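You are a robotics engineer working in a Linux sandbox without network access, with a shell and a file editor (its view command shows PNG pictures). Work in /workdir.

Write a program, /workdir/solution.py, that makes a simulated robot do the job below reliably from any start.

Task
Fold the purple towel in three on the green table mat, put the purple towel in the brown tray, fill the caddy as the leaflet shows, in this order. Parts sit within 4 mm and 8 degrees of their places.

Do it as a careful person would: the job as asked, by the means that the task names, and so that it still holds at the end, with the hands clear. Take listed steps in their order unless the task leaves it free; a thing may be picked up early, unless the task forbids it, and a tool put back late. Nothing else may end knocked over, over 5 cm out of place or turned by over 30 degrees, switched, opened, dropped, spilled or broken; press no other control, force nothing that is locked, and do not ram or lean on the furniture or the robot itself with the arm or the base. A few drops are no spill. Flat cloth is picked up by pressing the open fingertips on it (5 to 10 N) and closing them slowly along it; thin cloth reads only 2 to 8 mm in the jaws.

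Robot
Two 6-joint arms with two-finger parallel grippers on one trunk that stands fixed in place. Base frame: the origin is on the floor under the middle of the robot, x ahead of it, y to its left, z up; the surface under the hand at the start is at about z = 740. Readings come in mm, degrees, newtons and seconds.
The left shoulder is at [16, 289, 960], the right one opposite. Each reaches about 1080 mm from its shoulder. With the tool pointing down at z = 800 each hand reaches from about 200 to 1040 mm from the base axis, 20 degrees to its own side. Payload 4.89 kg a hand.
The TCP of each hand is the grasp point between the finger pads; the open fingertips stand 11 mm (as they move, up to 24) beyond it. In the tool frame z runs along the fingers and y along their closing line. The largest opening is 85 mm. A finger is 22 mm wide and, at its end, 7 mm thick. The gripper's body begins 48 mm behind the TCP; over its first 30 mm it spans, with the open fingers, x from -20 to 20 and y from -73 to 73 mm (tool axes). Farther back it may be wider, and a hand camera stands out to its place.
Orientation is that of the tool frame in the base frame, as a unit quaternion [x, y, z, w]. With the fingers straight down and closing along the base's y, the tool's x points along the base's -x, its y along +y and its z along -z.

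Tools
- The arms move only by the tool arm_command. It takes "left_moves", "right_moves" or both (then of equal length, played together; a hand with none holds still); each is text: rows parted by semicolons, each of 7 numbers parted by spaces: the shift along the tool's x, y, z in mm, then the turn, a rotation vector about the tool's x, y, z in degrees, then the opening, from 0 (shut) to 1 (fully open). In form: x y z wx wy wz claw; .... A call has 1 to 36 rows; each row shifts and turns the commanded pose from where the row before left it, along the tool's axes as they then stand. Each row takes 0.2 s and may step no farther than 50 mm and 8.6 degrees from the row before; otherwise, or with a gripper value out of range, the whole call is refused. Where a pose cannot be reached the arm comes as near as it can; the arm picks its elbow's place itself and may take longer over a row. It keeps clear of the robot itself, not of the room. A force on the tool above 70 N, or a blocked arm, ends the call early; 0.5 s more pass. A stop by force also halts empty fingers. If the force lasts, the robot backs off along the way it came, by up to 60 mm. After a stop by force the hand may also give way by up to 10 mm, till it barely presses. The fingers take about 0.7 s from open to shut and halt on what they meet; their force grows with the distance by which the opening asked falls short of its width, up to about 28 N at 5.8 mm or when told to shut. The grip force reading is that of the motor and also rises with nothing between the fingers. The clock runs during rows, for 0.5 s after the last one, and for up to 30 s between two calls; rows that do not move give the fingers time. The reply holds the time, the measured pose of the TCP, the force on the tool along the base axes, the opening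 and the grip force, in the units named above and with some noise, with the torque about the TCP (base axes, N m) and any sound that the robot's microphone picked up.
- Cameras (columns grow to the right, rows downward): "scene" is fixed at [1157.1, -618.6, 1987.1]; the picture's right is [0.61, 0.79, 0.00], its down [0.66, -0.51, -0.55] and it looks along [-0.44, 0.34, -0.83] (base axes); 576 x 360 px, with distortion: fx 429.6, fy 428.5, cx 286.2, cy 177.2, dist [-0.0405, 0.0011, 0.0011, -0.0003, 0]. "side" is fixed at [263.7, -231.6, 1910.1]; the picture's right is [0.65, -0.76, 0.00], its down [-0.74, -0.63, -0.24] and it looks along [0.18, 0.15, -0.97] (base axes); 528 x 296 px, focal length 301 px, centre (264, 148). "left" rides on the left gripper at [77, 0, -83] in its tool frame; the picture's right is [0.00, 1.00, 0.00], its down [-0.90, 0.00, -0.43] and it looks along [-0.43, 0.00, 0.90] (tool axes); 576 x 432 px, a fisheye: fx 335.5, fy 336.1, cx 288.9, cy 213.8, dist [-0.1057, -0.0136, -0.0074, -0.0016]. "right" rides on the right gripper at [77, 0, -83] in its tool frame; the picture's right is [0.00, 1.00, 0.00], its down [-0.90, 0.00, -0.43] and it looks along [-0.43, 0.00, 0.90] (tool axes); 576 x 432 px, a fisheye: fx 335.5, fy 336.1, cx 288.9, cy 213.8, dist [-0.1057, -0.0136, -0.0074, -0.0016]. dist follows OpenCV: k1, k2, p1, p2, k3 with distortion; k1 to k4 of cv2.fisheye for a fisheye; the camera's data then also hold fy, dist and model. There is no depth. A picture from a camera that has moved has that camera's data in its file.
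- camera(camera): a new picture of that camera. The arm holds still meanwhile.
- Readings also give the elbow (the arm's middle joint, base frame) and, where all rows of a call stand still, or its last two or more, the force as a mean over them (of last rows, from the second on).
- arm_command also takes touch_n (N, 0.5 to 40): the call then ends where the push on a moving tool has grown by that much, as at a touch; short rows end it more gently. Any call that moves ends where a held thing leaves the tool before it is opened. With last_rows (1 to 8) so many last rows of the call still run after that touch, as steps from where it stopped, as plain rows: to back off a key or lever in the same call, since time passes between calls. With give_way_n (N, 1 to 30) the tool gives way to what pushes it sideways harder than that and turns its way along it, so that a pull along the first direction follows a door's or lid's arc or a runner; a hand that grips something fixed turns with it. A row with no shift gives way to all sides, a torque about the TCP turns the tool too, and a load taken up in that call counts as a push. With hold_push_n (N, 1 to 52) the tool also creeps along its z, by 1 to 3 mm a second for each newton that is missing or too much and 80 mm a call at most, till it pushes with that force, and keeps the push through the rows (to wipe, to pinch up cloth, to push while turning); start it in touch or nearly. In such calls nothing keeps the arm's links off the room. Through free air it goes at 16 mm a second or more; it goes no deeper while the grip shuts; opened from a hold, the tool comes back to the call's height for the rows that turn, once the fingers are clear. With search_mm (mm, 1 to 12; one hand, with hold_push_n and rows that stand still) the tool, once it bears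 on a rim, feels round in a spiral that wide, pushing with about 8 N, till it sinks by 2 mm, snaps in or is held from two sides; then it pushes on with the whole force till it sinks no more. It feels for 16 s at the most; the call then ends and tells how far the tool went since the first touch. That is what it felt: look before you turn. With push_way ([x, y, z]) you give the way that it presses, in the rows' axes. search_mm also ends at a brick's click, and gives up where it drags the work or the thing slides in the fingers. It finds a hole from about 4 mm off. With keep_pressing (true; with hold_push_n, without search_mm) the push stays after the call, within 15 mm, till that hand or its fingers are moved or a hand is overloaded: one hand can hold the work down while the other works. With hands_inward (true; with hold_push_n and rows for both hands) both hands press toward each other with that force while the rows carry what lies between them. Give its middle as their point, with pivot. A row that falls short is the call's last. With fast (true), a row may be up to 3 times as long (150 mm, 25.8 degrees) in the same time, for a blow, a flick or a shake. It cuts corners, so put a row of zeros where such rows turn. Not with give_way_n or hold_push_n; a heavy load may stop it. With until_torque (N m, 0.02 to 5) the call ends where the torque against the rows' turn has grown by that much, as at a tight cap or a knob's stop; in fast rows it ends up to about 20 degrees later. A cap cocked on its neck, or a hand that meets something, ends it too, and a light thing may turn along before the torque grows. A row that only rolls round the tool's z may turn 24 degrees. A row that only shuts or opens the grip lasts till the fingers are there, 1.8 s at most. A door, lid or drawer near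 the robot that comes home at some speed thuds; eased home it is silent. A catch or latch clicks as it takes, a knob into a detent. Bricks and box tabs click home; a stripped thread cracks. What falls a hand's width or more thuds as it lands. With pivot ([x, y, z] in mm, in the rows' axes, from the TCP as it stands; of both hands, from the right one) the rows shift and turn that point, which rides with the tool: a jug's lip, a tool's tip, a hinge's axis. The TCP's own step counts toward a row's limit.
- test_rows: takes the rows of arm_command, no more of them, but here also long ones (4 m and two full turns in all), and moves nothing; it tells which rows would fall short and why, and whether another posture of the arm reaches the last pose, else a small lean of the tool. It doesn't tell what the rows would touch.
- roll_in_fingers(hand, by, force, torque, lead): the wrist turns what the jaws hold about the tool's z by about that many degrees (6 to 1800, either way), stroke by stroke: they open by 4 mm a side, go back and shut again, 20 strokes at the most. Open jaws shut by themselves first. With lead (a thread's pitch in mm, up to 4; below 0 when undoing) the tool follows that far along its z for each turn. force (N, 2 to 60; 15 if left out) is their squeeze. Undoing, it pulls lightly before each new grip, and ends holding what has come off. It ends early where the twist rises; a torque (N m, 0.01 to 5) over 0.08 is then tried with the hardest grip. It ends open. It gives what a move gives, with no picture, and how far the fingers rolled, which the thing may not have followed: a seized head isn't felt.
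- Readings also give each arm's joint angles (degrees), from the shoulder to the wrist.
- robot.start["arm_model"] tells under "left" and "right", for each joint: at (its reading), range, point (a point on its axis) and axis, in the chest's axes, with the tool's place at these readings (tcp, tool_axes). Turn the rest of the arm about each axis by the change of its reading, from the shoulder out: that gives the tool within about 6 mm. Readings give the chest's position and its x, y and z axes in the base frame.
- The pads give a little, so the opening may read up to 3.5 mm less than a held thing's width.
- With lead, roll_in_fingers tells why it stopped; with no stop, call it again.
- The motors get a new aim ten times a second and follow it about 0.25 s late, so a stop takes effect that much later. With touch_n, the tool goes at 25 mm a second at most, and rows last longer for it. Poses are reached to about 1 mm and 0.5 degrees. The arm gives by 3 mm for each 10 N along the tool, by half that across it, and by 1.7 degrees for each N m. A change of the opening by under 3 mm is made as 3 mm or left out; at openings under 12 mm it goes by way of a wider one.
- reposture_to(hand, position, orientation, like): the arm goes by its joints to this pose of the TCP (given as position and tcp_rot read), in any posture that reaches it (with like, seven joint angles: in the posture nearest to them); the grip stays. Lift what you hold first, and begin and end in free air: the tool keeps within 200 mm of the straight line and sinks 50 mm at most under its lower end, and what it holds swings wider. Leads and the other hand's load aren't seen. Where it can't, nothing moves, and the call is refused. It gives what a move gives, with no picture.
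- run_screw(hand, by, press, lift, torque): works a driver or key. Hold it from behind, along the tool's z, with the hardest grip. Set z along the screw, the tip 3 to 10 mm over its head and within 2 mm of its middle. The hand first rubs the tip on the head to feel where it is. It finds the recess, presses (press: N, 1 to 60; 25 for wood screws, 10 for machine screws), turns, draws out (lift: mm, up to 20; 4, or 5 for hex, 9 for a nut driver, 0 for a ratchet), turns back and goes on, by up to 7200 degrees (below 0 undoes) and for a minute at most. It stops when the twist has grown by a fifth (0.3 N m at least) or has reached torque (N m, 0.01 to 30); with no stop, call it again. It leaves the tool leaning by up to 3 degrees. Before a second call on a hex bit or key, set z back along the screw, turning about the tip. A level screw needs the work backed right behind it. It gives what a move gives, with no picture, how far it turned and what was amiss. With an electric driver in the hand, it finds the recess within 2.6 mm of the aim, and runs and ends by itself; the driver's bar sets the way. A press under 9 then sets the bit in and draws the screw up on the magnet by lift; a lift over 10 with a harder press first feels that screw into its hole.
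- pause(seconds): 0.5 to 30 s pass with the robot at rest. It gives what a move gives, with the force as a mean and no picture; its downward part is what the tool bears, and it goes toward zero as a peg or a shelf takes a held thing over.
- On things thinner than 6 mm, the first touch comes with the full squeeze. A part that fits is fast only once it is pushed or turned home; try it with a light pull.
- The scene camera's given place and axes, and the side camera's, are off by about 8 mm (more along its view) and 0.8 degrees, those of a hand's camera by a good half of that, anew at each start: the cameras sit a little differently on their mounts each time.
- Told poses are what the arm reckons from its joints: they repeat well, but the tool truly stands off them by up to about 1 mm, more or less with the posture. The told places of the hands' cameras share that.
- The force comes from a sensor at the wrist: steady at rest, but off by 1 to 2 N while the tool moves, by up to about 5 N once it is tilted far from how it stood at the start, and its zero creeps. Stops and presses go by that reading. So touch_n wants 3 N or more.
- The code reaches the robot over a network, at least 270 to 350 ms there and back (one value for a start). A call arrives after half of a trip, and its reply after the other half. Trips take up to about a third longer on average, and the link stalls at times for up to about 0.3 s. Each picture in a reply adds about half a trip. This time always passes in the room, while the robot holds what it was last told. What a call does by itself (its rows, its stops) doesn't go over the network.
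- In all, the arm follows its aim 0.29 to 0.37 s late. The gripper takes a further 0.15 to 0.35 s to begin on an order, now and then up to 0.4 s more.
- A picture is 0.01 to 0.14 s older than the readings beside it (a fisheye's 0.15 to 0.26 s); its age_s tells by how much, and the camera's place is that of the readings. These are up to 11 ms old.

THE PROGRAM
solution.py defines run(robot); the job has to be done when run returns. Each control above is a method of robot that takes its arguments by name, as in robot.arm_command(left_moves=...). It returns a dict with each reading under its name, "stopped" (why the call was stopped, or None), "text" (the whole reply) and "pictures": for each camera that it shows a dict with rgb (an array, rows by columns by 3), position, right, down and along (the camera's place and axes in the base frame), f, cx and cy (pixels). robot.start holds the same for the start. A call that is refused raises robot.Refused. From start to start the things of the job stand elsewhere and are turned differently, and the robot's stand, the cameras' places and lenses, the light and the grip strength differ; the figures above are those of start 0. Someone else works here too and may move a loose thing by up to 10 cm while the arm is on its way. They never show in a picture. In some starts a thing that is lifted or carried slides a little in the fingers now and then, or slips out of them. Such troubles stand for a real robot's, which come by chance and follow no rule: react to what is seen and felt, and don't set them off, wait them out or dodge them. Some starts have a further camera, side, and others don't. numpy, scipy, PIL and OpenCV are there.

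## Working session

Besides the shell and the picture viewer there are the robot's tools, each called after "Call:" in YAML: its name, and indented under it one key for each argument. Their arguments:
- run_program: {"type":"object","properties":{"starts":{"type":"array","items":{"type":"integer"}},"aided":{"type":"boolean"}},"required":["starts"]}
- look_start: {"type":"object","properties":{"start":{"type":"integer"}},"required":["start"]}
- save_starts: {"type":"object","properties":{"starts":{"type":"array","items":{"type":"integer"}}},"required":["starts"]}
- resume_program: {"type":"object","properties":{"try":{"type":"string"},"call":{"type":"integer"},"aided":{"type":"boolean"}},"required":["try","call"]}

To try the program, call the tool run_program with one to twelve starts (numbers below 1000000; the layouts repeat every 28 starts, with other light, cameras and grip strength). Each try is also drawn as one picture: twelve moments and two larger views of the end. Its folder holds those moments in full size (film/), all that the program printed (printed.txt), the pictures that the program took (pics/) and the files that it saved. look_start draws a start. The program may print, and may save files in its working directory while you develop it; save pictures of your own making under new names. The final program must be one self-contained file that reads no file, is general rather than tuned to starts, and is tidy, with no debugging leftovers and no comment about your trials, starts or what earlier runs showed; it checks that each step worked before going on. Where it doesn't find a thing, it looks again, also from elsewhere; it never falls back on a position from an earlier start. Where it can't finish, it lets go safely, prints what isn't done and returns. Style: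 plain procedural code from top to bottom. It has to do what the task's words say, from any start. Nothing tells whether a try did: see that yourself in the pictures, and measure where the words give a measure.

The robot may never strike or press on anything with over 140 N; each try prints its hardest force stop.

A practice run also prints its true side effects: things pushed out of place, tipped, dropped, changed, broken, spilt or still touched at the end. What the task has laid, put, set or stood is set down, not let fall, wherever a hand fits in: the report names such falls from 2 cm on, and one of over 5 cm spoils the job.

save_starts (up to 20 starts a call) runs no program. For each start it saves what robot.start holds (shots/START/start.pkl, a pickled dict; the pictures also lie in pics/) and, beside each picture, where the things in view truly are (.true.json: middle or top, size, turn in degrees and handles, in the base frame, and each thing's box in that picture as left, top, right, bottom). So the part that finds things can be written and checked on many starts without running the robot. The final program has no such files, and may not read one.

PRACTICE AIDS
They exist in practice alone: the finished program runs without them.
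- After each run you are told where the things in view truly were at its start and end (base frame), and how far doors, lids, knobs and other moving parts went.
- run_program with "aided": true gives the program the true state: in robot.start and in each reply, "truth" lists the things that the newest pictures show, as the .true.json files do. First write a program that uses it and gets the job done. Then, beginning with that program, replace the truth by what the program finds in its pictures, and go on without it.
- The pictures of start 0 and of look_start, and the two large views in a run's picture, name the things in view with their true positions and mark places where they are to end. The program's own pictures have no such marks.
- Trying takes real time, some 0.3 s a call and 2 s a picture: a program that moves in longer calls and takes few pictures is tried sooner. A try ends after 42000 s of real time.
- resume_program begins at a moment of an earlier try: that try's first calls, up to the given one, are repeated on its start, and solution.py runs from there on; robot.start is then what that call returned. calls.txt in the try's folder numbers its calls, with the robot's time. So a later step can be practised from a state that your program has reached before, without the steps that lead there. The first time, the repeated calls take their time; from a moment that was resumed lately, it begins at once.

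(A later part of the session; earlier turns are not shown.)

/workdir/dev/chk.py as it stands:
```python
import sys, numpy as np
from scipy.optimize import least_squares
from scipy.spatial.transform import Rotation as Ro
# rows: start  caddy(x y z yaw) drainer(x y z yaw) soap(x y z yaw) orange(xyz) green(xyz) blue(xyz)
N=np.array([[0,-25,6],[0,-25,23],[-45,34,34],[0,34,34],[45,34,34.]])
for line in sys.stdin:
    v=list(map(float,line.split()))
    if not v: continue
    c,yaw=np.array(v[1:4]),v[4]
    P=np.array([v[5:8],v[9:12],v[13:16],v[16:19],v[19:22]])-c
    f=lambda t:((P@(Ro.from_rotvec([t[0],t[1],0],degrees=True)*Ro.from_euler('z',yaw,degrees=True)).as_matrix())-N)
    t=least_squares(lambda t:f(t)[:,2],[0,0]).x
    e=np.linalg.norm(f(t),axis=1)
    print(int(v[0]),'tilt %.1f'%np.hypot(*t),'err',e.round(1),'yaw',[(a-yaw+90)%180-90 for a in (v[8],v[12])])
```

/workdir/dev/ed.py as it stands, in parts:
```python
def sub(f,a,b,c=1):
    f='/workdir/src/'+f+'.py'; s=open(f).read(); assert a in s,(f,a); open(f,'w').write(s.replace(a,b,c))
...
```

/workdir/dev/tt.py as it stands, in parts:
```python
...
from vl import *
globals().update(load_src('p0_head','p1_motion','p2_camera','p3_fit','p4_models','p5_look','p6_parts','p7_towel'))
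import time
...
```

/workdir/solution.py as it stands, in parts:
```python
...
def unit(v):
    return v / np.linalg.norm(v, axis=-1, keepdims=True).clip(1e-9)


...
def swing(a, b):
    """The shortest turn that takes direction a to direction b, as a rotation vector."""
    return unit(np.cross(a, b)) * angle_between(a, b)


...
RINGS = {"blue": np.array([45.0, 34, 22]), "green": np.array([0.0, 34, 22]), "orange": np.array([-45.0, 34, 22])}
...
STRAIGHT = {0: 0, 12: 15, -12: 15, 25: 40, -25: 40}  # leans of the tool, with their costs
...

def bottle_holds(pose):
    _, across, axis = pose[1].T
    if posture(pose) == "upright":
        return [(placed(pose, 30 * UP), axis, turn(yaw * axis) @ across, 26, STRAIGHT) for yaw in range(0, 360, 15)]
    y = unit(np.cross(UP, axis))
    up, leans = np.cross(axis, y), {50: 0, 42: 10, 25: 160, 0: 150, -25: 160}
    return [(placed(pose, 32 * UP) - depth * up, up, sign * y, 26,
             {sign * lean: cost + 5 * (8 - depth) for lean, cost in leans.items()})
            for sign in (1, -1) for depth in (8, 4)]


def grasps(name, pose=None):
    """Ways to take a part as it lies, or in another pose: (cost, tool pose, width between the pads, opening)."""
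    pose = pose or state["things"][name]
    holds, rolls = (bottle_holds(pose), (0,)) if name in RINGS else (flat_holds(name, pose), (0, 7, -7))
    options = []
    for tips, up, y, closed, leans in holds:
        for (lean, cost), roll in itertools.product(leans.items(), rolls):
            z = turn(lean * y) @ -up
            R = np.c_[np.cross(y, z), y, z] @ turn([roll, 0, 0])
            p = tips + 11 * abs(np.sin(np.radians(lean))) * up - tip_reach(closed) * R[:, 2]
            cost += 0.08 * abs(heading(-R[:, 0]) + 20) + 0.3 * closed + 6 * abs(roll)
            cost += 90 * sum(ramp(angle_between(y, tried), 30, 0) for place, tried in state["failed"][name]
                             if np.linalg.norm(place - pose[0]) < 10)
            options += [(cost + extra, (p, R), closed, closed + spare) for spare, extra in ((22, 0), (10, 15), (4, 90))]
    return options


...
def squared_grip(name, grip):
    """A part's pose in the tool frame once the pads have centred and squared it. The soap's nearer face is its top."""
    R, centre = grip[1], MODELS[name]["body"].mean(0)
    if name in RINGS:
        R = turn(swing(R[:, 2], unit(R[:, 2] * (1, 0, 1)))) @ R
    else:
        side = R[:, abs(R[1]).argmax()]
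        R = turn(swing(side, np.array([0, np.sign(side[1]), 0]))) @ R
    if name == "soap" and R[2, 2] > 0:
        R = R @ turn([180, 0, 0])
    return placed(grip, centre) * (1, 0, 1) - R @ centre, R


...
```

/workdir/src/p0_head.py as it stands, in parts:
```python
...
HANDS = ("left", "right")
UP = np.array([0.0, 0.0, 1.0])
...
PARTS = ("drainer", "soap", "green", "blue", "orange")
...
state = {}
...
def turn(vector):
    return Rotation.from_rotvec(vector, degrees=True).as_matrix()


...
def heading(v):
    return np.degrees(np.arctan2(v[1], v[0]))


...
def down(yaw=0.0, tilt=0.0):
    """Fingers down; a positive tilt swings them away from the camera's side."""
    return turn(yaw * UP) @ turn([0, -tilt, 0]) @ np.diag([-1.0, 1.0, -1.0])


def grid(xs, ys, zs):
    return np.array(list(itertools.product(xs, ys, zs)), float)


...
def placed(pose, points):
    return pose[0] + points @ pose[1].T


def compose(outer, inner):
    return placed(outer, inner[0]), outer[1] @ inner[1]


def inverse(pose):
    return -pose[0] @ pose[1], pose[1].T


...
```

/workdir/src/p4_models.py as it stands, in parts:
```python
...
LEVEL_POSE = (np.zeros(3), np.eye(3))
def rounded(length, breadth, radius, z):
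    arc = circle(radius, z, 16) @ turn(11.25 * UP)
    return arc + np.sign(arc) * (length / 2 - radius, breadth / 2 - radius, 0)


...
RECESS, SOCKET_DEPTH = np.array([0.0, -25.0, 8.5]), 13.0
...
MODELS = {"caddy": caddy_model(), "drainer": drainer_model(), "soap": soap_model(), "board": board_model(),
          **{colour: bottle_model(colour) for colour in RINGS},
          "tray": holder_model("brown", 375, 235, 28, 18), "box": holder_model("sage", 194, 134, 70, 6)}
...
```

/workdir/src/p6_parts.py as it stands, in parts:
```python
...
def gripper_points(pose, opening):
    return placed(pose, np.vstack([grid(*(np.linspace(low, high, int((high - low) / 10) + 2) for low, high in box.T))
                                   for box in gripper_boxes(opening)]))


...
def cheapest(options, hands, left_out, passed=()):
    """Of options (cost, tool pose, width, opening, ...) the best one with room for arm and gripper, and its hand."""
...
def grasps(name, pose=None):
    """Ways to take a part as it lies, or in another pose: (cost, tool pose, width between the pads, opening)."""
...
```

View /tmp/m.png

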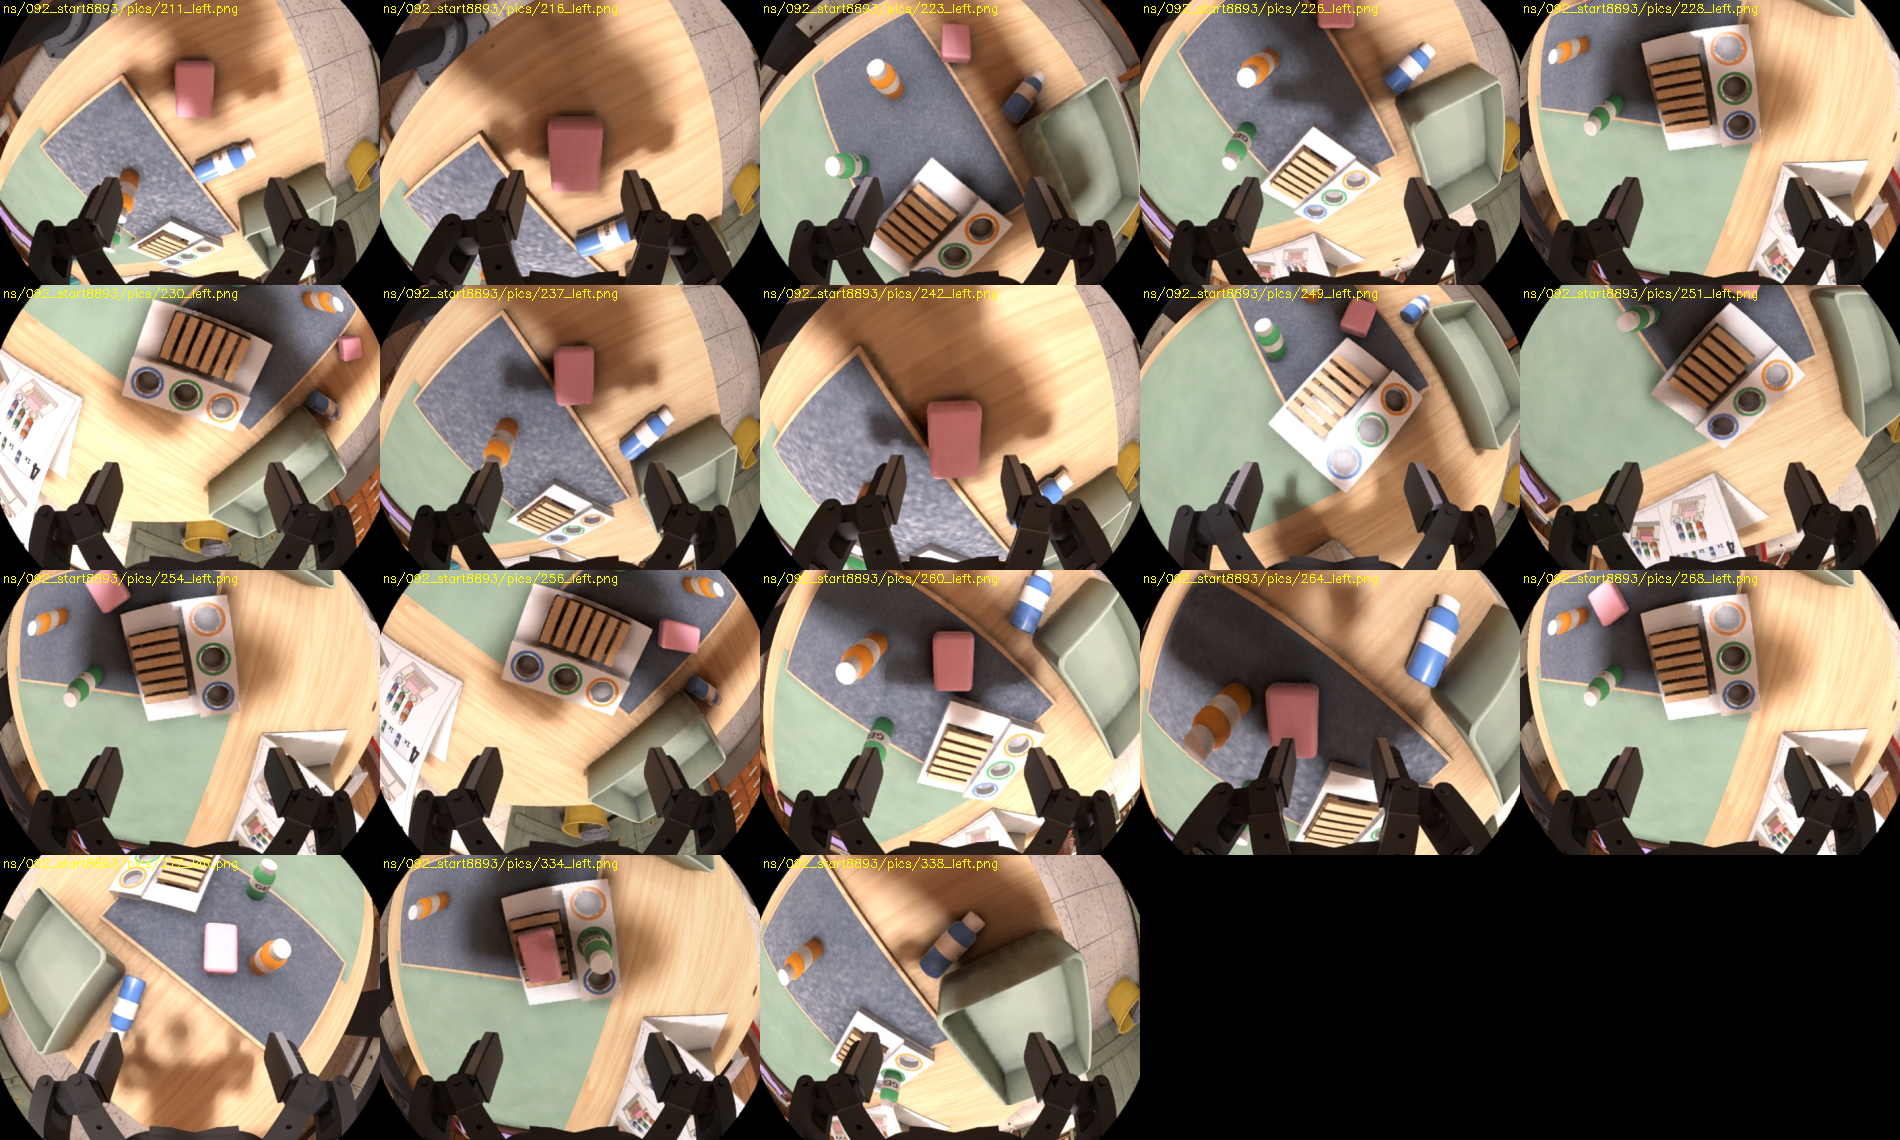

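```bash
cd /workdir && cat src/dev.py; cat src/p4_models.py; cat dev/build.py; ls dev; cat dev/ed.py
```

```text
def log(*a):
    with np.printoptions(precision=1, suppress=True, linewidth=250):
        with open('log.txt', 'a') as f: print(*[round(float(v), 2) if isinstance(v, (float, np.floating)) else v for v in a], file=f)
def log_move(pieces, options, why):
    r = state['reply']
    extra = [l[:150] for l in r['text'].split('\n') if not l.startswith(('left_', 'right_', 'chest', 'time', 'left joints', 'right joints', 'stopped', 'stops so', 'hardest'))]
    log('   t=%.1f' % r['time_s'], *[x for h in pieces for x in (h[0], measured(h)[0], 'e', measured(h)[0] - aim(h)[0], 'F', np.array(r[h + '_wrist_force']), 'w', r[h + '_width'])], options or '', (why or '')[:90], extra or '')
def dev_start(robot):
    s = robot.start
    camera = robot.camera
    def logged_camera(**k):
        reply = camera(**k)
        for t in reply.get('truth', []): TRUTH[t['name']] = t
        return reply
    robot.camera = logged_camera
    if 'left_position' not in s or 'arm_model' not in s:
        s = {**s, **robot.pause(seconds=0.5), 'pictures': s['pictures'], 'arm_model': {'left': {'point': [[60, 420, 0]]}, 'right': {'point': [[60, -420, 0]]}}}
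    return s
TRUTH = {}
SHOTS = []
def log_view(reply, view=None, tag=''):
    import pickle
    for t in reply.get('truth', []): TRUTH[t['name']] = t
    SHOTS.append(1)
    pic = dict(next(iter(reply['pictures'].values())))
    pic['png'] = cv2.imencode('.png', pic.pop('rgb')[..., ::-1])[1]
    h = next(iter(reply['pictures']))
    pickle.dump(dict(pic=pic, cam=h, truth=dict(TRUTH), tag=tag, opening=width(h) if h in HANDS else 0, tool=measured(h) if h in HANDS else None, mount=state['mount'].get(h), things=dict(state['things'])), open('v%03d.pkl' % len(SHOTS), 'wb'))
    log('   view', len(SHOTS), h, tag)
NAMES = dict(caddy='white soap caddy', drainer='slatted drainer', soap='pink soap', orange='small orange bottle', green='small green bottle', blue='small blue bottle', board='caddy board', tray='brown tray', box='green linen box')
MID = dict(caddy=11, drainer=8, soap=9.5, orange=36, green=36, blue=36, board=4, tray=14, box=35)
def log_found(name, pose, tag='found'):
    t = TRUTH.get(NAMES[name])
    if pose is None: return log('   NOT FOUND', name, t and t['centre'])
    c = placed(pose, MID[name] * UP); tilt = angle_between(pose[1][:, 2], UP)
    log('   ' + tag, name, c, 'tilt', tilt, 'yaw', heading(pose[1][:, 0]), *(['ERR', c - t['centre'], 'dtilt', tilt - t['tilt'], 'dyaw', 0 if name in RINGS else (heading(pose[1][:, 0]) - t['yaw'] + 45) % 90 - 45] if t else []))
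def final_report():
    if NAMES['caddy'] in TRUTH:
        c = TRUTH[NAMES['caddy']]
        for n in PARTS:
            t = TRUTH[NAMES[n]]; log('FINAL', n, (np.array(t['centre']) - c['centre']) @ turn(c['yaw'] * UP), 'tilt', t['tilt'], c['tilt'], 'yaw', (t['yaw'] - c['yaw'] + 90) % 180 - 90)
def log_towel(seen=True):
    t = TRUTH.get('purple towel')
    if seen:
        f, size = towel_frame(); log('TOWEL seen', f[0][:2], 'yaw', heading(f[1][:, 0]), size, 'fill', len(cloth()) * 4 / size.prod())
    if t: log('TOWEL true', np.array(t['own_corners']).astype(int).tolist(), 'hull', np.array(t['corners'])[:, :2].astype(int).tolist(), t['top_z'], t['lies_open'])
def swing_over(ways, step): return move(ways, step)
def truth_survey(centre):
    for t in state['robot'].start['truth']: TRUTH.setdefault(t['name'], t)
    for n, N in NAMES.items():
        if N in TRUTH and n != 'tray':
            t = TRUTH[N]; state['things'][n] = (np.array(t['centre']) - MID[n] * UP, turn((t['yaw'] + 90 * (n in ('board', 'box'))) * UP))
def dev_rng():
    return state.setdefault('rng', np.random.default_rng(int(state['robot'].start['pictures']['scene']['position'][0] * 1000) % 100000))
# ---------------------------------------------------------------- what the things look like
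# A model has its origin under its middle. Its pieces are convex outlines, each with the layer that is higher
# inside than outside. A pattern is a resting pose with probes: a layer, the contrast expected between two
# sets of points, and those sets. A thing that looks different when tipped or upturned has other pieces for that.

LEVEL_POSE = (np.zeros(3), np.eye(3))


def rounded(length, breadth, radius, z):
    arc = circle(radius, z, 16) @ turn(11.25 * UP)
    return arc + np.sign(arc) * (length / 2 - radius, breadth / 2 - radius, 0)


def faces(length, breadth, *heights):
    return grid(*(np.linspace(-size / 2, size / 2, int(size / 6) + 2) for size in (length, breadth)), heights)


def side_probes(layer, contrast, length, breadth, z, inset, outset):
    shares, offsets, probes = np.linspace(-0.38, 0.38, 7), (-inset, outset), []
    for sign in (1, -1):
        probes += [(layer, contrast, *(grid([sign * (length / 2 + d)], shares * breadth, [z]) for d in offsets)),
                   (layer, contrast, *(grid(shares * length, [sign * (breadth / 2 + d)], [z]) for d in offsets))]
    return probes


def make_model(body, pieces, patterns, yaws, proof, round_body=False):
    solid = ConvexHull(np.vstack([piece[0] for piece in pieces])).equations if round_body else np.eye(1, 4, 3)
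    return {"body": body, "pieces": pieces, "patterns": patterns, "yaws": yaws, "solid": solid, "proof": proof}


def bottle_model(colour):
    def tube(*rims):
        return np.vstack([circle(*rim) for rim in rims])

    pieces = [(tube((11.6, 0), (13, 1), (13, 25.5)), TINTS[colour], 0.16),
              (tube((13, 44), (13, 54), (9, 59.5)), TINTS[colour], 0.16), (tube((9, 59.5), (9, 71.5)), "level", 0)]
    standing = [(colour, 0.5, circle(10, z, 8), circle(22, z, 8)) for z in (14, 54)]
    standing.append((colour, 0.4, circle(12, 54, 8), circle(3, 71, 4)))
    lying = [(colour, 0.6, grid(band, [-6, 6], [15]), grid(beside, aside, [15])) for band, beside, aside in
             (([-30, -18], [-30, -18], [-19, 19]), ([16], [16], [-19, 19]), ([-18, 16], [0], [-6, 6]),
              ([16], [32], [0]), ([-30], [-44], [0]))]
    body = tube(*[(13, z, 12) for z in range(0, 57, 7)], (9, 64, 12), (9, 72, 12))
    return make_model(body, pieces, [(LEVEL_POSE, standing), ((np.array([-36, 0, 13.0]), turn([0, 90, 0])), lying)],
                      range(0, 360, 15), 0.55, round_body=True)


def caddy_model():
    rings = [(RINGS[colour], TINTS[colour]) for colour in RINGS]
    pieces = [(circle(19) + ring, tint, 0.12) for ring, tint in rings]
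    pieces.append((grid([-43, 43], [-53, 3], [13]), "level", 0))
    probes = [(tint, 0.16, ring + 17 * arc, ring + np.vstack([11 * arc, 22.5 * arc]))
              for ring, tint in rings for arc in np.split(circle(1, 0, 12), 3)]
    body = np.vstack([faces(140, 116, 13), faces(140, 48, 22) + (0, 34, 0)])
    shell = np.vstack([grid([-70, 70], [-58, 58], [0, 13]), grid([-70, 70], [10, 58], [22])])
    return dict(make_model(body, pieces, [(LEVEL_POSE, probes)], range(0, 360, 4), 0.5), shell=[(shell, "level", 0)])


def drainer_model():
    gaps = np.arange(-2, 3) * 14.4

    def slots(reach, z):
        return [(grid([x - 2.2, x + 2.2], [-reach, reach], [z]), "level", -0.25) for x in gaps]

    def stripes(ys, z):
        return [("level", 0.45, grid([x + side * 7.2], ys, [z]), grid([x], ys, [z])) for x in gaps for side in (1, -1)]

    rails = [("level", 0.45, grid(gaps, [side * 21], [16]), grid(gaps, [side * 11], [8])) for side in (1, -1)]
    patterns = [(LEVEL_POSE, stripes([-21, -8, 8, 21], 16)),
                ((16 * UP, turn([180, 0, 0])), stripes([-10, 0, 10], 8) + 2 * rails)]
    model = make_model(faces(82, 52, 0, 16), slots(26, 16) + [(grid([-41, 41], [-26, 26], [16]), "level", 0)],
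                       patterns, range(0, 180, 6), 0.6)
    model["upturned"] = slots(16, 8) + [(grid([-41, 41], [side * 16, side * 26], [0]), "level", 0) for side in (1, -1)]
    model["tipped"] = [(grid([-41, 41], [-26, 26], [0, 16]), "level", 0)]
    return model


def soap_model():
    shell = np.vstack([rounded(56 - 2 * inset, 36 - 2 * inset, 5 - inset, z)
                       for inset, rise in ((4.5, 0), (1.5, 1.5), (0, 5)) for z in (rise, 19 - rise)])
    patterns = [(LEVEL_POSE, side_probes("pink", 0.6, 56, 36, 13, 4, 6)),
                ((np.array([0, 9.5, 18]), turn([90, 0, 0])), side_probes("pink", 0.6, 56, 19, 20, 4, 10))]
    return make_model(faces(56, 36, 0, 19), [(shell, "pink", 0.3)], patterns, range(0, 180, 10), 0.55)


def holder_model(colour, length, breadth, height, margin):
    shell = np.vstack([rounded(length, breadth, 16, height), rounded(length - 8, breadth - 8, 16, 0)])
    probes = side_probes(colour, 0.6, length, breadth, height / 2, 8, height / 2)
    return make_model(faces(length + margin, breadth + margin, height), [(shell, colour, 0.3)], [(LEVEL_POSE, probes)],
                      range(0, 180, 3), 0.4)


def board_model():
    probes = side_probes("yellowish", -0.16, 299, 169, 8, 6, 4)
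    return make_model(faces(310, 180, 8), [(rounded(299, 169, 1, 8), "yellowish", -0.1)], [(LEVEL_POSE, probes)],
                      range(0, 180, 2), 0.4)


RECESS, SOCKET_DEPTH = np.array([0.0, -25.0, 8.5]), 13.0
RINGS = {"blue": np.array([45.0, 34, 22]), "green": np.array([0.0, 34, 22]), "orange": np.array([-45.0, 34, 22])}
TINTS = {"blue": "bluish", "green": "greenish", "orange": "yellowish"}
MODELS = {"caddy": caddy_model(), "drainer": drainer_model(), "soap": soap_model(), "board": board_model(),
          **{colour: bottle_model(colour) for colour in RINGS},
          "tray": holder_model("brown", 375, 235, 28, 18), "box": holder_model("sage", 194, 134, 70, 6)}


# ---------------------------------------------------------------- finding things in pictures

def match(views, probes, yaws, centre, reach):
    """The few places and yaws within reach of a centre where the probes fit the views best."""
    cell = 2.0
    radius = max(np.linalg.norm(points[:, :2], axis=1).max() for probe in probes for points in probe[2:])
    margin = int(radius / cell) + 2
    xs, ys = (np.arange(-int(r / cell) - margin, int(r / cell) + margin + 1) * cell for r in reach)
    plane = centre + np.dstack([*np.meshgrid(xs, ys, indexing="ij"), np.zeros((len(xs), len(ys)))])
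    nx, ny = len(xs) - 2 * margin, len(ys) - 2 * margin
    scores = np.zeros((len(yaws), nx, ny), np.float32)
    for view in views:
        wanted = {(probe[0], points[0, 2]) for probe in probes for points in probe[2:]}
        maps = {(layer, z): sample(view, layer, plane + z * UP) for layer, z in wanted}
        for score, yaw in zip(scores, yaws):
            R, product = turn(yaw * UP), 1
            for layer, contrast, *sets in probes:
                high, low = (sum(maps[layer, points[0, 2]][i:i + nx, j:j + ny]
                                 for i, j, _ in (points @ R.T / cell + margin).round().astype(int)) / len(points)
                             for points in sets)
                product = product * cv2.patchNaNs((high - low) / contrast, 0.16).clip(0.08, 1.3)
            fitness = product ** (1 / len(probes))
            score += 0.3 * fitness + 0.7 * cv2.dilate(fitness, np.ones((3, 3)))
    best, places = scores.max(0), []
    for _ in range(4):
        i, j = np.unravel_index(best.argmax(), best.shape)
        if best[i, j] > max(0.2 * len(views), 0.6 * scores.max()):
            pose = plane[i + margin, j + margin], turn(yaws[scores[:, i, j].argmax()] * UP)
            places.append((pose, best[i, j] / scores.max()))
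        best[max(i - 4, 0):i + 5, max(j - 4, 0):j + 5] = 0
    return places


def shows_pink(views, pose):
    """Whether a soap at this pose shows its own colour in some view, and not just glare."""
    patches = (view["pink"][silhouette(view, placed(pose, MODELS["soap"]["body"]))] for view in views)
    return any((patch > 0.7).sum() > 0.1 * len(patch) for patch in patches)


def detect(views, name, centre, reach, guess=None):
    """The pose of a thing that lies within reach of a centre, or None. Where it is guessed, less proof will do."""
    model, loose = MODELS[name], name in PARTS + ("caddy",)
    tilt = 1 if name == "soap" else 6  # the soap's rounded outline tells little of its tilt
    freedom = np.diag([6, 6, 5, tilt, tilt, 8] if loose else [9, 9, 0.1, 0.1, 0.1, 3])
    starts = [(compose(place, rest), score) for rest, probes in model["patterns"]
              for place, score in match(views, probes, model["yaws"], at_height(centre, TABLE + 6 * loose), reach)]
    best, most = None, 0
    state["last"] = []  #DEV
    for start, score in starts + [(guess, 0.95)] * bool(guess):
        pose, share = fit(views, model, start, freedom, (14, 7, 4, 2, 1.2)[loose:])
        state["last"].append((pose, share, score))  #DEV
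        guessed = bool(guess) and np.linalg.norm(pose[0] - guess[0]) < 10
        proven = share > model["proof"] - 0.1 * (guessed and (score == 1 or name == "drainer"))
        if proven and share + 0.3 * score > most and (name != "soap" or guessed or shows_pink(views, pose)):
            sunk = max(0, TABLE - placed(pose, model["body"])[:, 2].min())
            best, most = (pose[0] + sunk * UP, pose[1]), share + 0.3 * score
    log("   detect", name, [(round(float(f[1]), 2), round(float(f[2]), 2)) for f in state["last"]]); log_found(name, best)  #DEV
    return best


def calibrate(hand, picture):
    """Correct the told place of a hand's camera by where it sees its own open fingertips."""
    view, (p, R), half = make_view(picture, hand, blank=False), measured(hand), width(hand) / 2
    profile = [(11, -2), (11, 9.4), (10, 10.4), (-10, 10.4), (-11, 9.4), (-11, -15)]
    pads = [np.array([(x, side * y, z) for x, z in profile for y in (half, half + 6.5)]) for side in (1, -1)]
    model = {"pieces": [(pad, "level", -0.4) for pad in pads], "solid": np.array([[-0.5, 0, 0.86, 6.6]])}
    points, outward = map(np.vstack, zip(*(outline(view, (p, R), pad, model["solid"]) for pad in pads)))
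    axes = camera_pose(view)[1]
    shifts = grid(range(-12, 13), range(-12, 13), range(-20, 21, 2)) @ axes.T
    pixels = project(view, placed((p, R), points) + shifts[:, None])
    contrast = read(view["level"], pixels + 3 * outward) - read(view["level"], pixels - 3 * outward)
    shift = shifts[contrast.clip(-0.5, 0.8).mean(1).argmax()]
    (seen, _), share = fit([view], model, (p + shift, R), np.eye(6, 3) * 3, (1.5, 0.8, 0.5))
    if share > state["mount proof"][hand]:
        state["mount proof"][hand] = share
        state["mount"][hand] = state["mount"][hand] + np.r_[(p - seen) @ axes, 0, 0, 0]
    log("calibrate", hand, share, state["mount"][hand])  #DEV
# build.py [final | extra dev file]
import sys,glob,re
final=sys.argv[1:]==['final']
fs=sorted(glob.glob('/workdir/src/p*.py'))
if not final: fs=fs[:1]+['/workdir/src/dev.py']+fs[1:]+['/workdir/dev/%s.py'%a for a in sys.argv[1:]]
t='\n\n\n'.join(open(f).read().strip('\n') for f in fs)+'\n'
if final: t=''.join(l for l in t.splitlines(True) if '#DEV' not in l)
compile(t,'s','exec'); open('/workdir/solution.py','w').write(t); print(len(t.splitlines()),'lines')
an7.py
bench.py
build.py
bv.py
cast.npy
cast.py
cb.py
cb2.py
chk.py
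collect.py
e1.py
e2.py
e3.py
e4.py
e5.py
e6.py
e7.py
ed.py
edges.py
events.py
flaps.py
hangroom.py
hem.py
homes.py
inhand.py
kin.py
l11.sh
l12.sh
l9.sh
last.sh
lay.py
lib0.py
ll.sh
lv.py
lying.py
mont.py
pinch2.py
pinches.py
ps.py
rp.py
sb.py
shot.py
slides.py
soapset.py
summ.py
summ2.py
t_fold.py
t_parts.py
t_towel.py
tb.py
tb2.py
tl.sh
track.py
tt.py
tv1.py
v.py
vl.py
vs.py
x1.py
x10.py
x11.py
x12.py
x13.py
x14.py
x2.py
x20.py
x21.py
x22.py
x23.py
x3.py
x4.py
x5.py
x6.py
x7.py
x8.py
x9.py
def sub(f,a,b,c=1):
    f='/workdir/src/'+f+'.py'; s=open(f).read(); assert a in s,(f,a); open(f,'w').write(s.replace(a,b,c))
def cut(f,a,b,new):
    f='/workdir/src/'+f+'.py'; s=open(f).read(); i=s.index(a); j=s.index(b,i) if b else len(s); open(f,'w').write(s[:i]+new+s[j:])
```

```bash
cd /workdir && cat > /tmp/r092.txt <<'E'
8748 695 214 759 -88 671 213 768 92 674 213 786 92 731 260 788 734 215 788 735 170 788
8777 635 137 758 -2 635 113 765 178 637 113 782 178 595 173 797 641 171 792 685 170 787
8806 501 182 759 -92 477 182 765 89 477 182 782 -92 537 225 793 535 181 793 534 137 793
8835 483 185 759 -90 458 184 765 -90 459 186 782 91 517 230 793 516 184 793 517 140 793
8864 648 152 759 -85 624 149 765 95 623 151 782 -85 678 200 793 682 155 793 687 110 793
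8922 521 194 759 -122 500 208 765 -122 499 206 782 -121 574 214 793 550 177 793 526 138 793
8951 750 98 759 -109 728 107 767 71 729 106 784 -109 800 130 788 786 87 789 770 45 791
8980 597 36 758 175 600 60 767 -5 599 59 784 -6 639 -6 788 593 -2 788 548 2 789
9009 694 163 759 159 703 185 765 -21 705 185 782 159 724 114 793 682 132 793 639 147 793
9038 632 235 759 -90 607 236 765 90 608 235 782 90 667 280 793 666 235 793 666 191 793
9067 675 99 759 34 689 79 765 34 689 79 782 -146 619 103 793 656 128 793 693 152 793
E
python3 dev/chk.py < /tmp/r092.txt; sed -n '/^def fold_towel/,/^def /p' src/p7_towel.py
```

```text
8748 tilt 8.0 err [0.5 0.9 0.9 0.7 0.4] yaw [0.0, 0.0]
8777 tilt 6.3 err [1.3 1.4 0.6 1.2 0.7] yaw [0.0, 0.0]
8806 tilt 0.0 err [1.3 1.3 0.9 0.2 1.3] yaw [1.0, 0.0]
8835 tilt 0.0 err [1.  1.4 0.  1.4 0. ] yaw [0.0, 1.0]
8864 tilt 0.0 err [1.2 1.2 0.2 0.1 1.2] yaw [0.0, 0.0]
8922 tilt 0.0 err [0.8 1.5 0.4 1.  0.2] yaw [0.0, 1.0]
8951 tilt 5.9 err [1.3 0.4 0.6 0.7 1.1] yaw [0.0, 0.0]
8980 tilt 6.1 err [0.9 0.9 0.9 1.3 1.4] yaw [0.0, -1.0]
9009 tilt 0.0 err [1.3 2.4 1.1 0.8 0.9] yaw [0.0, 0.0]
9038 tilt 0.0 err [1. 1. 1. 0. 1.] yaw [0.0, 0.0]
9067 tilt 0.0 err [0.7 0.7 1.  0.8 0.5] yaw [0.0, 0.0]
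def fold_towel():
    views = [make_view(shot, name if name in HANDS else None) for name, shot in state["reply"]["pictures"].items()]
    glimpsed = PLANE[purple_patch(views, 5)[0] > 0]
    centre = glimpsed.mean(0) if len(glimpsed) else PLANE.mean((0, 1))
    state["table end"] = centre[1] - TABLE_END
    mat, (depth, length) = see_towel(5, centre)
    state["mat"], state["table end"] = mat, mat[0][1] - TABLE_END
    find_tray(placed(mat, np.array([0, -length / 2 - 150, 0])))
    survey(placed(mat, np.array([-20, length / 2 + 115, 0])))
    uncover_towel()
    see_towel()
    fold_in_three(depth, length / 3)


# ---------------------------------------------------------------- the towel into the tray

def find_tray(centre):
```

```bash
cd /workdir && cp solution.py /tmp/solution_091.py && cat dev/lying.py | head -40; cat dev/t_parts.py; cat dev/lib0.py | head -30; cat dev/x23.py; nproc
```

```text
# plan-only check: a bottle knocked over at random places must get stood up within two picks
import sys,time; sys.path.insert(0,'/workdir/dev')
from hangroom import *
S.log=lambda *a:None
rng=np.random.default_rng(int(sys.argv[1])); res=[]
for n in range(28):
    mat,T=setup(n)
    for nm,N in S.NAMES.items():
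        if N in T and nm!='tray': t=T[N]; state['things'][nm]=(np.array(t['centre'])-S.MID[nm]*UP,turn((t['yaw']+90*(nm in('board','box')))*UP))
    if 'board' not in state['things'] or 'caddy' not in state['things']: continue
    out=[]
    for k in range(3):
        lanes=placed(mat,grid(np.arange(-155,155,5),np.arange(-226,226,5),[5])) if k==0 else gripper_points(compose(state["things"]["caddy"], (RECESS + 30 * UP, down())), 62)
        state['lanes']=cKDTree(lanes)
        while 1:
            c=at_height(state['things']['board'][0]+rng.uniform((-210,-170,0),(100,140,0)),748)
            pose=compose((c,turn(rng.uniform(0,360)*UP)),MODELS['blue']['patterns'][-1][0])
            if cKDTree(bodies('blue','board')[:,:2]).query(placed(pose,MODELS['blue']['body'])[:,:2])[0].min()>8: break
        state['things']['blue']=pose; seq=''; t0=time.time()
        for i in range(5):
            hand,o=cheapest(grasps('blue'),HANDS,'blue')
            if not hand: seq+='X'; break
            state['aim']={hand:(*o[1],20),other(hand):rest_pose(other(hand))}
            grip=squared_grip('blue',compose(inverse(o[1]),state['things']['blue']))
            tg=parking_place('blue',(hand,grip,26)); seq+=hand[0]
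            tp=compose(tg,inverse(grip))
            if not plan_travel({hand:(tp[0]+28*UP,tp[1],20)},CLEAR): seq+='!'
            state['things']['blue']=tg
            if stands(tg): break
        out.append(seq+'(%d)'%(time.time()-t0))
    res.append('%d:'%n+','.join(out))
print(' '.join(res))
def run(robot):
    begin(robot)
    for t in robot.start['truth']: TRUTH[t['name']] = t
    m = np.array(TRUTH['green table mat']['top'])
    survey(m + (-20, 335, 0))
    fill_caddy()
    final_report()
import time
import numpy as np, cv2
from scipy.spatial.transform import Rotation as Rot

S = {}
def note(r):
    S['r'] = r
    return r
def pose(h):
    r = S['r']
    return np.array(r[h+'_position'], float), Rot.from_quat(r[h+'_tcp_rot']).as_matrix()
def rz(a): return Rot.from_euler('z', a, degrees=True).as_matrix()
def ry(a): return Rot.from_euler('y', a, degrees=True).as_matrix()
def rx(a): return Rot.from_euler('x', a, degrees=True).as_matrix()
D0 = np.diag([-1., 1, -1])
def down(yaw=0, tilt=0):
    "tilt>0: fingers point ahead (away from camera side)"
    return rz(yaw) @ ry(-tilt) @ D0
def begin(robot):
    S['robot'] = robot
    note(robot.start)
    S['claw'] = {h: (robot.start[h+'_width']/85 if robot.start[h+'_gripper_force'] < 5 else 0) for h in ('left', 'right')}
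    S['claw'] = {h: min(1, max(0, v)) for h, v in S['claw'].items()}
def rows_of(h, path):
    p, R = pose(h); out = []
    for q, Q, c in path:
        d = R.T @ (q-p); w = Rot.from_matrix(R.T @ Q).as_rotvec(degrees=True)
        out.append(' '.join('%.3f' % v for v in (*d, *w, c)))
        p, R = q, Q
    return ';'.join(out)
def run(robot):
    global PINCH_OPENING, PINCH_INSET
    s = robot.start
    s['pictures'] = {h: robot.camera(camera=h)['pictures'][h] for h in HANDS}
    begin(robot)
    frame = (np.array([405., -110, 740]), np.eye(3)); out = []
    P = placed(inverse(frame), np.array([measured(h)[0] for h in HANDS])); xs = P[:, 0]
    robot.camera(camera='right')
    C = placed(inverse(frame), np.array(TRUTH['purple towel']['own_corners']))[[3, 2]]
    d = C - P; print('insets', d.round(1).tolist())
    for name, op, dy, dx in SEQ:
        robot.camera(camera='right')
        C = placed(inverse(frame), np.array(TRUTH['purple towel']['own_corners']))[[3, 2]]
        xs, ys = (C - d)[:, 0] + (-dx, dx), (C - d)[:, 1] - dy
        move(together(pair(frame, xs, ys, PINCH_HEIGHT + 22)), 20)
        move(both(to(opening=op, rows=4)))
        move(together(pair(frame, xs, ys, PINCH_HEIGHT + 1)), 5, touch_n=4)
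        if move(both(to(rows=5), to(opening=0, rows=8), to(rows=2)), hold_push_n=7): move(both(to(rows=4)), hold_push_n=7)
        out.append('%s:%.0f/%.0f' % (name, width('left'), width('right')))
        move({hand: [to(p + 3 * UP + (0, -4, 0), opening=op, rows=3), to(rows=2), to(p + 30 * UP)] for hand, (p, R, _) in state["aim"].items()}, 30)
    print(*out)
B, V1, V2, V3 = ('B', 32, 0, 0), ('op40', 40, 0, 0), ('op40+3', 40, 3, 0), ('x16', 32, 0, 6)
SEQ = [V1, B, B, V2, B, B, V3, B, B, V1]
2
```

```bash
cd /workdir && cat > dev/cover.py <<'E'
# plan-only: share of parts lying close to the box or caddy for which a grasp is found
import sys,time,importlib.util,numpy as np
spec=importlib.util.spec_from_file_location('S',sys.argv[1]); S=importlib.util.module_from_spec(spec); spec.loader.exec_module(S)
globals().update({k:v for k,v in vars(S).items() if not k.startswith('__')}); S.log=lambda *a:None
state.update(things={},home=set(),failed={n:[] for n in PARTS},base={'left':np.array([60,420,960.]),'right':np.array([60,-420,960.])})
state['table end']=-660.
T=state['things']
T['box']=(np.array([711,466,740.]),turn(-1*UP)); T['board']=(np.array([540,285,740.]),np.eye(3)); T['caddy']=(np.array([667,256,748.]),turn(-71*UP))
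state['lanes']=cKDTree(gripper_points(compose(T["caddy"], (RECESS + 30 * UP, down())), 62))
def dense(poly): return np.vstack([np.linspace(a,b,int(np.linalg.norm(a-b)/2)+2) for a,b in zip(poly,np.roll(poly,-1,0))])
def ring(l,b,z):
    q=rounded(l,b,16,z); return dense(q[np.argsort(np.arctan2(q[:,1],q[:,0]))])
wall=placed(T['box'],np.vstack([ring(186+8*z/70,126+8*z/70,z) for z in range(0,71,5)]+[ring(200,140,70)]))
cad=placed(T['caddy'],grid(np.arange(-70,71,2),np.arange(-58,59,2),[0,6,13]))
KINDS={'lying':('blue',MODELS['blue']['patterns'][-1][0]),'standing':('blue',LEVEL_POSE),'soap':('soap',LEVEL_POSE),'soap on side':('soap',MODELS['soap']['patterns'][-1][0]),'drainer':('drainer',LEVEL_POSE),'upturned':('drainer',MODELS['drainer']['patterns'][-1][0])}
def cases(kind,near,n):
    name,rest=KINDS[kind]; rng=np.random.default_rng(1); tree=cKDTree(wall if near=='box' else cad); out=[]
    while len(out)<n:
        c=np.array([rng.uniform(540,615),rng.uniform(390,530),740]) if near=='box' else np.array([rng.uniform(520,640),rng.uniform(200,370),748])
        pose=compose((c,turn(rng.uniform(0,360)*UP)),rest); B=placed(pose,MODELS[name]['body'])
        d=tree.query(B)[0].min()
        if near=='box' and B[:,1].min()<376: continue
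        if near!='box' and (abs(placed(inverse(T['caddy']),B))[:,:2]<(70,58)).all(1).any(): continue
        if (2.5 if name=='blue' else 2.5)<d<8: out.append((name,pose))
    return out
if __name__=='__main__':
  for kind in (sys.argv[3:] or KINDS):
    for near in ('box','caddy'):
        t0=time.time(); res=[]; bad=[]
        for name,pose in cases(kind,near,int(sys.argv[2])):
            T[name]=pose; hand,o=cheapest(grasps(name),HANDS,[name]); res.append(bool(hand)); del T[name]
            if not hand: bad.append((*placed(pose,MODELS[name]['body'].mean(0))[:2].astype(int).tolist(),int(heading(pose[1][:,2 if kind=='lying' else 0]))))
        print(kind,near,'%d/%d'%(sum(res),len(res)),'%.1fs each'%((time.time()-t0)/len(res)),bad[:8],flush=True)
E
timeout 550 python3 dev/cover.py /tmp/solution_091.py 30
```

```text
lying box 20/30 0.2s each [(598, 417, -71), (595, 451, 75), (589, 486, 58), (601, 519, -120), (592, 491, -70), (585, 491, 47), (599, 459, 81), (594, 458, -76)]
lying caddy 27/30 0.2s each [(635, 342, 3), (588, 235, 114), (609, 332, 6)]
standing box 30/30 0.6s each []
standing caddy 30/30 0.0s each []
soap box 29/30 0.4s each [(580, 474, -129)]
soap caddy 30/30 0.2s each []
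soap on side box 21/30 0.4s each [(580, 453, -15), (579, 457, -165), (584, 460, 13), (580, 477, -150), (583, 465, 151), (583, 481, 147), (582, 493, -20), (581, 415, 32)]
soap on side caddy 30/30 0.3s each []
drainer box 20/30 0.2s each [(578, 523, 51), (583, 507, -98), (577, 499, 106), (584, 426, 95), (582, 511, 71), (571, 486, 118), (569, 459, 64), (573, 471, -66)]
drainer caddy 27/30 0.2s each [(639, 362, 30), (627, 353, 8), (622, 350, -160)]
upturned box 20/30 0.1s each [(583, 507, -98), (568, 460, 6), (567, 496, 9), (584, 426, 95), (582, 511, 71), (564, 487, -166), (572, 473, 179), (569, 516, 5)]
upturned caddy 24/30 0.1s each [(576, 336, -128), (627, 353, 8), (567, 328, -129), (575, 335, -123), (622, 350, -160), (559, 288, -76)]/tmp/solution_091.py:827: RuntimeWarning: divide by zero encountered in scalar divide
  return backed(pose, max(70, (CLEAR - pose[0][2]) / -pose[1][2, 2]))
```

```bash
cd /workdir && cp -r src /tmp/src_bak_092 && python3 - <<'E'
import sys; sys.path.insert(0,'dev')
from ed import *
sub('p6_parts','''    return [(placed(pose, 32 * UP) - depth * up, up, sign * y, 26,
             {sign * lean: cost + 5 * (8 - depth) for lean, cost in leans.items()})
            for sign in (1, -1) for depth in (8, 4)]
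''','''    by_sides = [(placed(pose, 32 * UP) - depth * up, up, sign * y, 26,
                 {sign * lean: cost + 5 * (8 - depth) for lean, cost in leans.items()})
                for sign in (1, -1) for depth in (8, 4)]
    by_ends = [(placed(pose, 36 * UP) - 8 * up + aside * y, up, sign * axis, 72,
                {lean: 250 + cost + 3 * abs(aside) for lean, cost in STRAIGHT.items()})
               for sign in (1, -1) for aside in (0, 6, -6)]
    return by_sides + by_ends
''')
sub('p6_parts','''def bottle_holds(pose):
''','''def bottle_holds(pose):
    """Holds on a bottle. One that lies along a wall can only be taken by its two ends."""
''')
sub('p6_parts','''            options += [(cost + extra, (p, R), closed, closed + spare) for spare, extra in ((22, 0), (10, 15), (4, 90))]
''','''            options += [(cost + extra, (p, R), closed, min(85, closed + spare))
                        for spare, extra in ((22, 0), (10, 15), (4, 90))]
''')
sub('p6_parts','''    if name in RINGS:
        R = turn(swing(R[:, 2], unit(''','''    if name in RINGS and abs(R[1, 2]) < 0.7:
        R = turn(swing(R[:, 2], unit(''')
E
python3 dev/build.py final && cp solution.py /tmp/cand.py && cp /tmp/solution_091.py solution.py && timeout 550 python3 dev/cover.py /tmp/cand.py 100 lying; grep -n '"tray"\]\|"box"\]\|MODELS\["tray\|"body"' src/p7_towel.py src/p3_fit.py src/p2_camera.py
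```

```text
1649 lines
lying box 96/100 0.3s each [(598, 417, -71), (585, 491, 47), (601, 414, -85), (588, 486, -61)]
lying caddy 100/100 0.2s each []
src/p7_towel.py:342:    p, R = state["things"]["tray"]
```

```bash
cd /workdir && python3 - <<'E'
import sys; sys.path.insert(0,'dev')
from ed import *
sub('p6_parts','''    by_sides = [(placed(pose, 32 * UP) - depth * up, up, sign * y, 26,
                 {sign * lean: cost + 5 * (8 - depth) for lean, cost in leans.items()})
                for sign in (1, -1) for depth in (8, 4)]
''','''    by_sides = [(placed(pose, along * UP) - depth * up, up, sign * y, 26,
                 {sign * lean: cost + extra for lean, cost in leans.items()})
                for sign in (1, -1) for along, depth, extra in ((32, 8, 0), (32, 4, 20), (16, 8, 200), (46, 8, 200))]
''')
E
python3 dev/build.py final && cp solution.py /tmp/cand.py && cp /tmp/solution_091.py solution.py && timeout 550 python3 dev/cover.py /tmp/cand.py 200 lying; cat > /tmp/c1.py <<'E'
import sys; sys.path.insert(0,'/workdir/dev')
from cover import *
for h in (100,105,109,115):
  for dx in (0,2,4):
    T['blue']=compose((np.array([581+dx,436,740.]),turn(h*UP)),KINDS['lying'][1])
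    hand,o=cheapest(grasps('blue'),HANDS,['blue'])
    print(h,dx,round(cKDTree(wall).query(placed(T['blue'],MODELS['blue']['body']))[0].min(),1),hand,o and (round(o[0]),o[1][1][:,2].round(2),o[2:],placed(inverse(T['blue']),placed(o[1],np.array([0,0,20.]))).round()))
E
python3 /tmp/c1.py /tmp/cand.py; python3 /tmp/c1.py /tmp/solution_091.py
```

```text
1649 lines
lying box 198/200 0.3s each [(588, 486, -61), (590, 442, 60)]
lying caddy 199/200 0.2s each [(632, 362, 150)]
100 0 19.1 left (289, array([ 0.2 ,  0.04, -0.98]), (72, 85), array([10., -1., 36.]))
100 2 17.1 left (289, array([ 0.2 ,  0.04, -0.98]), (72, 85), array([10., -1., 36.]))
100 4 15.1 left (289, array([ 0.2 ,  0.04, -0.98]), (72, 85), array([10., -1., 36.]))
105 0 16.5 left (289, array([ 0.2 ,  0.05, -0.98]), (72, 85), array([10., -1., 36.]))
105 2 14.7 left (289, array([ 0.2 ,  0.05, -0.98]), (72, 85), array([10., -1., 36.]))
105 4 12.8 left (289, array([ 0.2 ,  0.05, -0.98]), (72, 85), array([10., -1., 36.]))
109 0 14.5 left (290, array([ 0.2 ,  0.07, -0.98]), (72, 85), array([10., -1., 36.]))
109 2 12.6 left (290, array([ 0.2 ,  0.07, -0.98]), (72, 85), array([10., -1., 36.]))
109 4 10.8 left (315, array([ 0.4 ,  0.14, -0.91]), (72, 85), array([ 8., -2., 36.]))
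115 0 11.0 left (315, array([ 0.38,  0.18, -0.91]), (72, 85), array([ 8., -2., 36.]))
115 2 9.2 left (315, array([ 0.38,  0.18, -0.91]), (72, 85), array([ 8., -2., 36.]))
115 4 7.4 left (315, array([ 0.38,  0.18, -0.91]), (72, 85), array([ 8., -2., 36.]))
100 0 19.1 None None
100 2 17.1 None None
100 4 15.1 None None
105 0 16.5 None None
105 2 14.7 None None
105 4 12.8 None None
109 0 14.5 None None
109 2 12.6 None None
109 4 10.8 None None
115 0 11.0 None None
115 2 9.2 None None
115 4 7.4 None None
```

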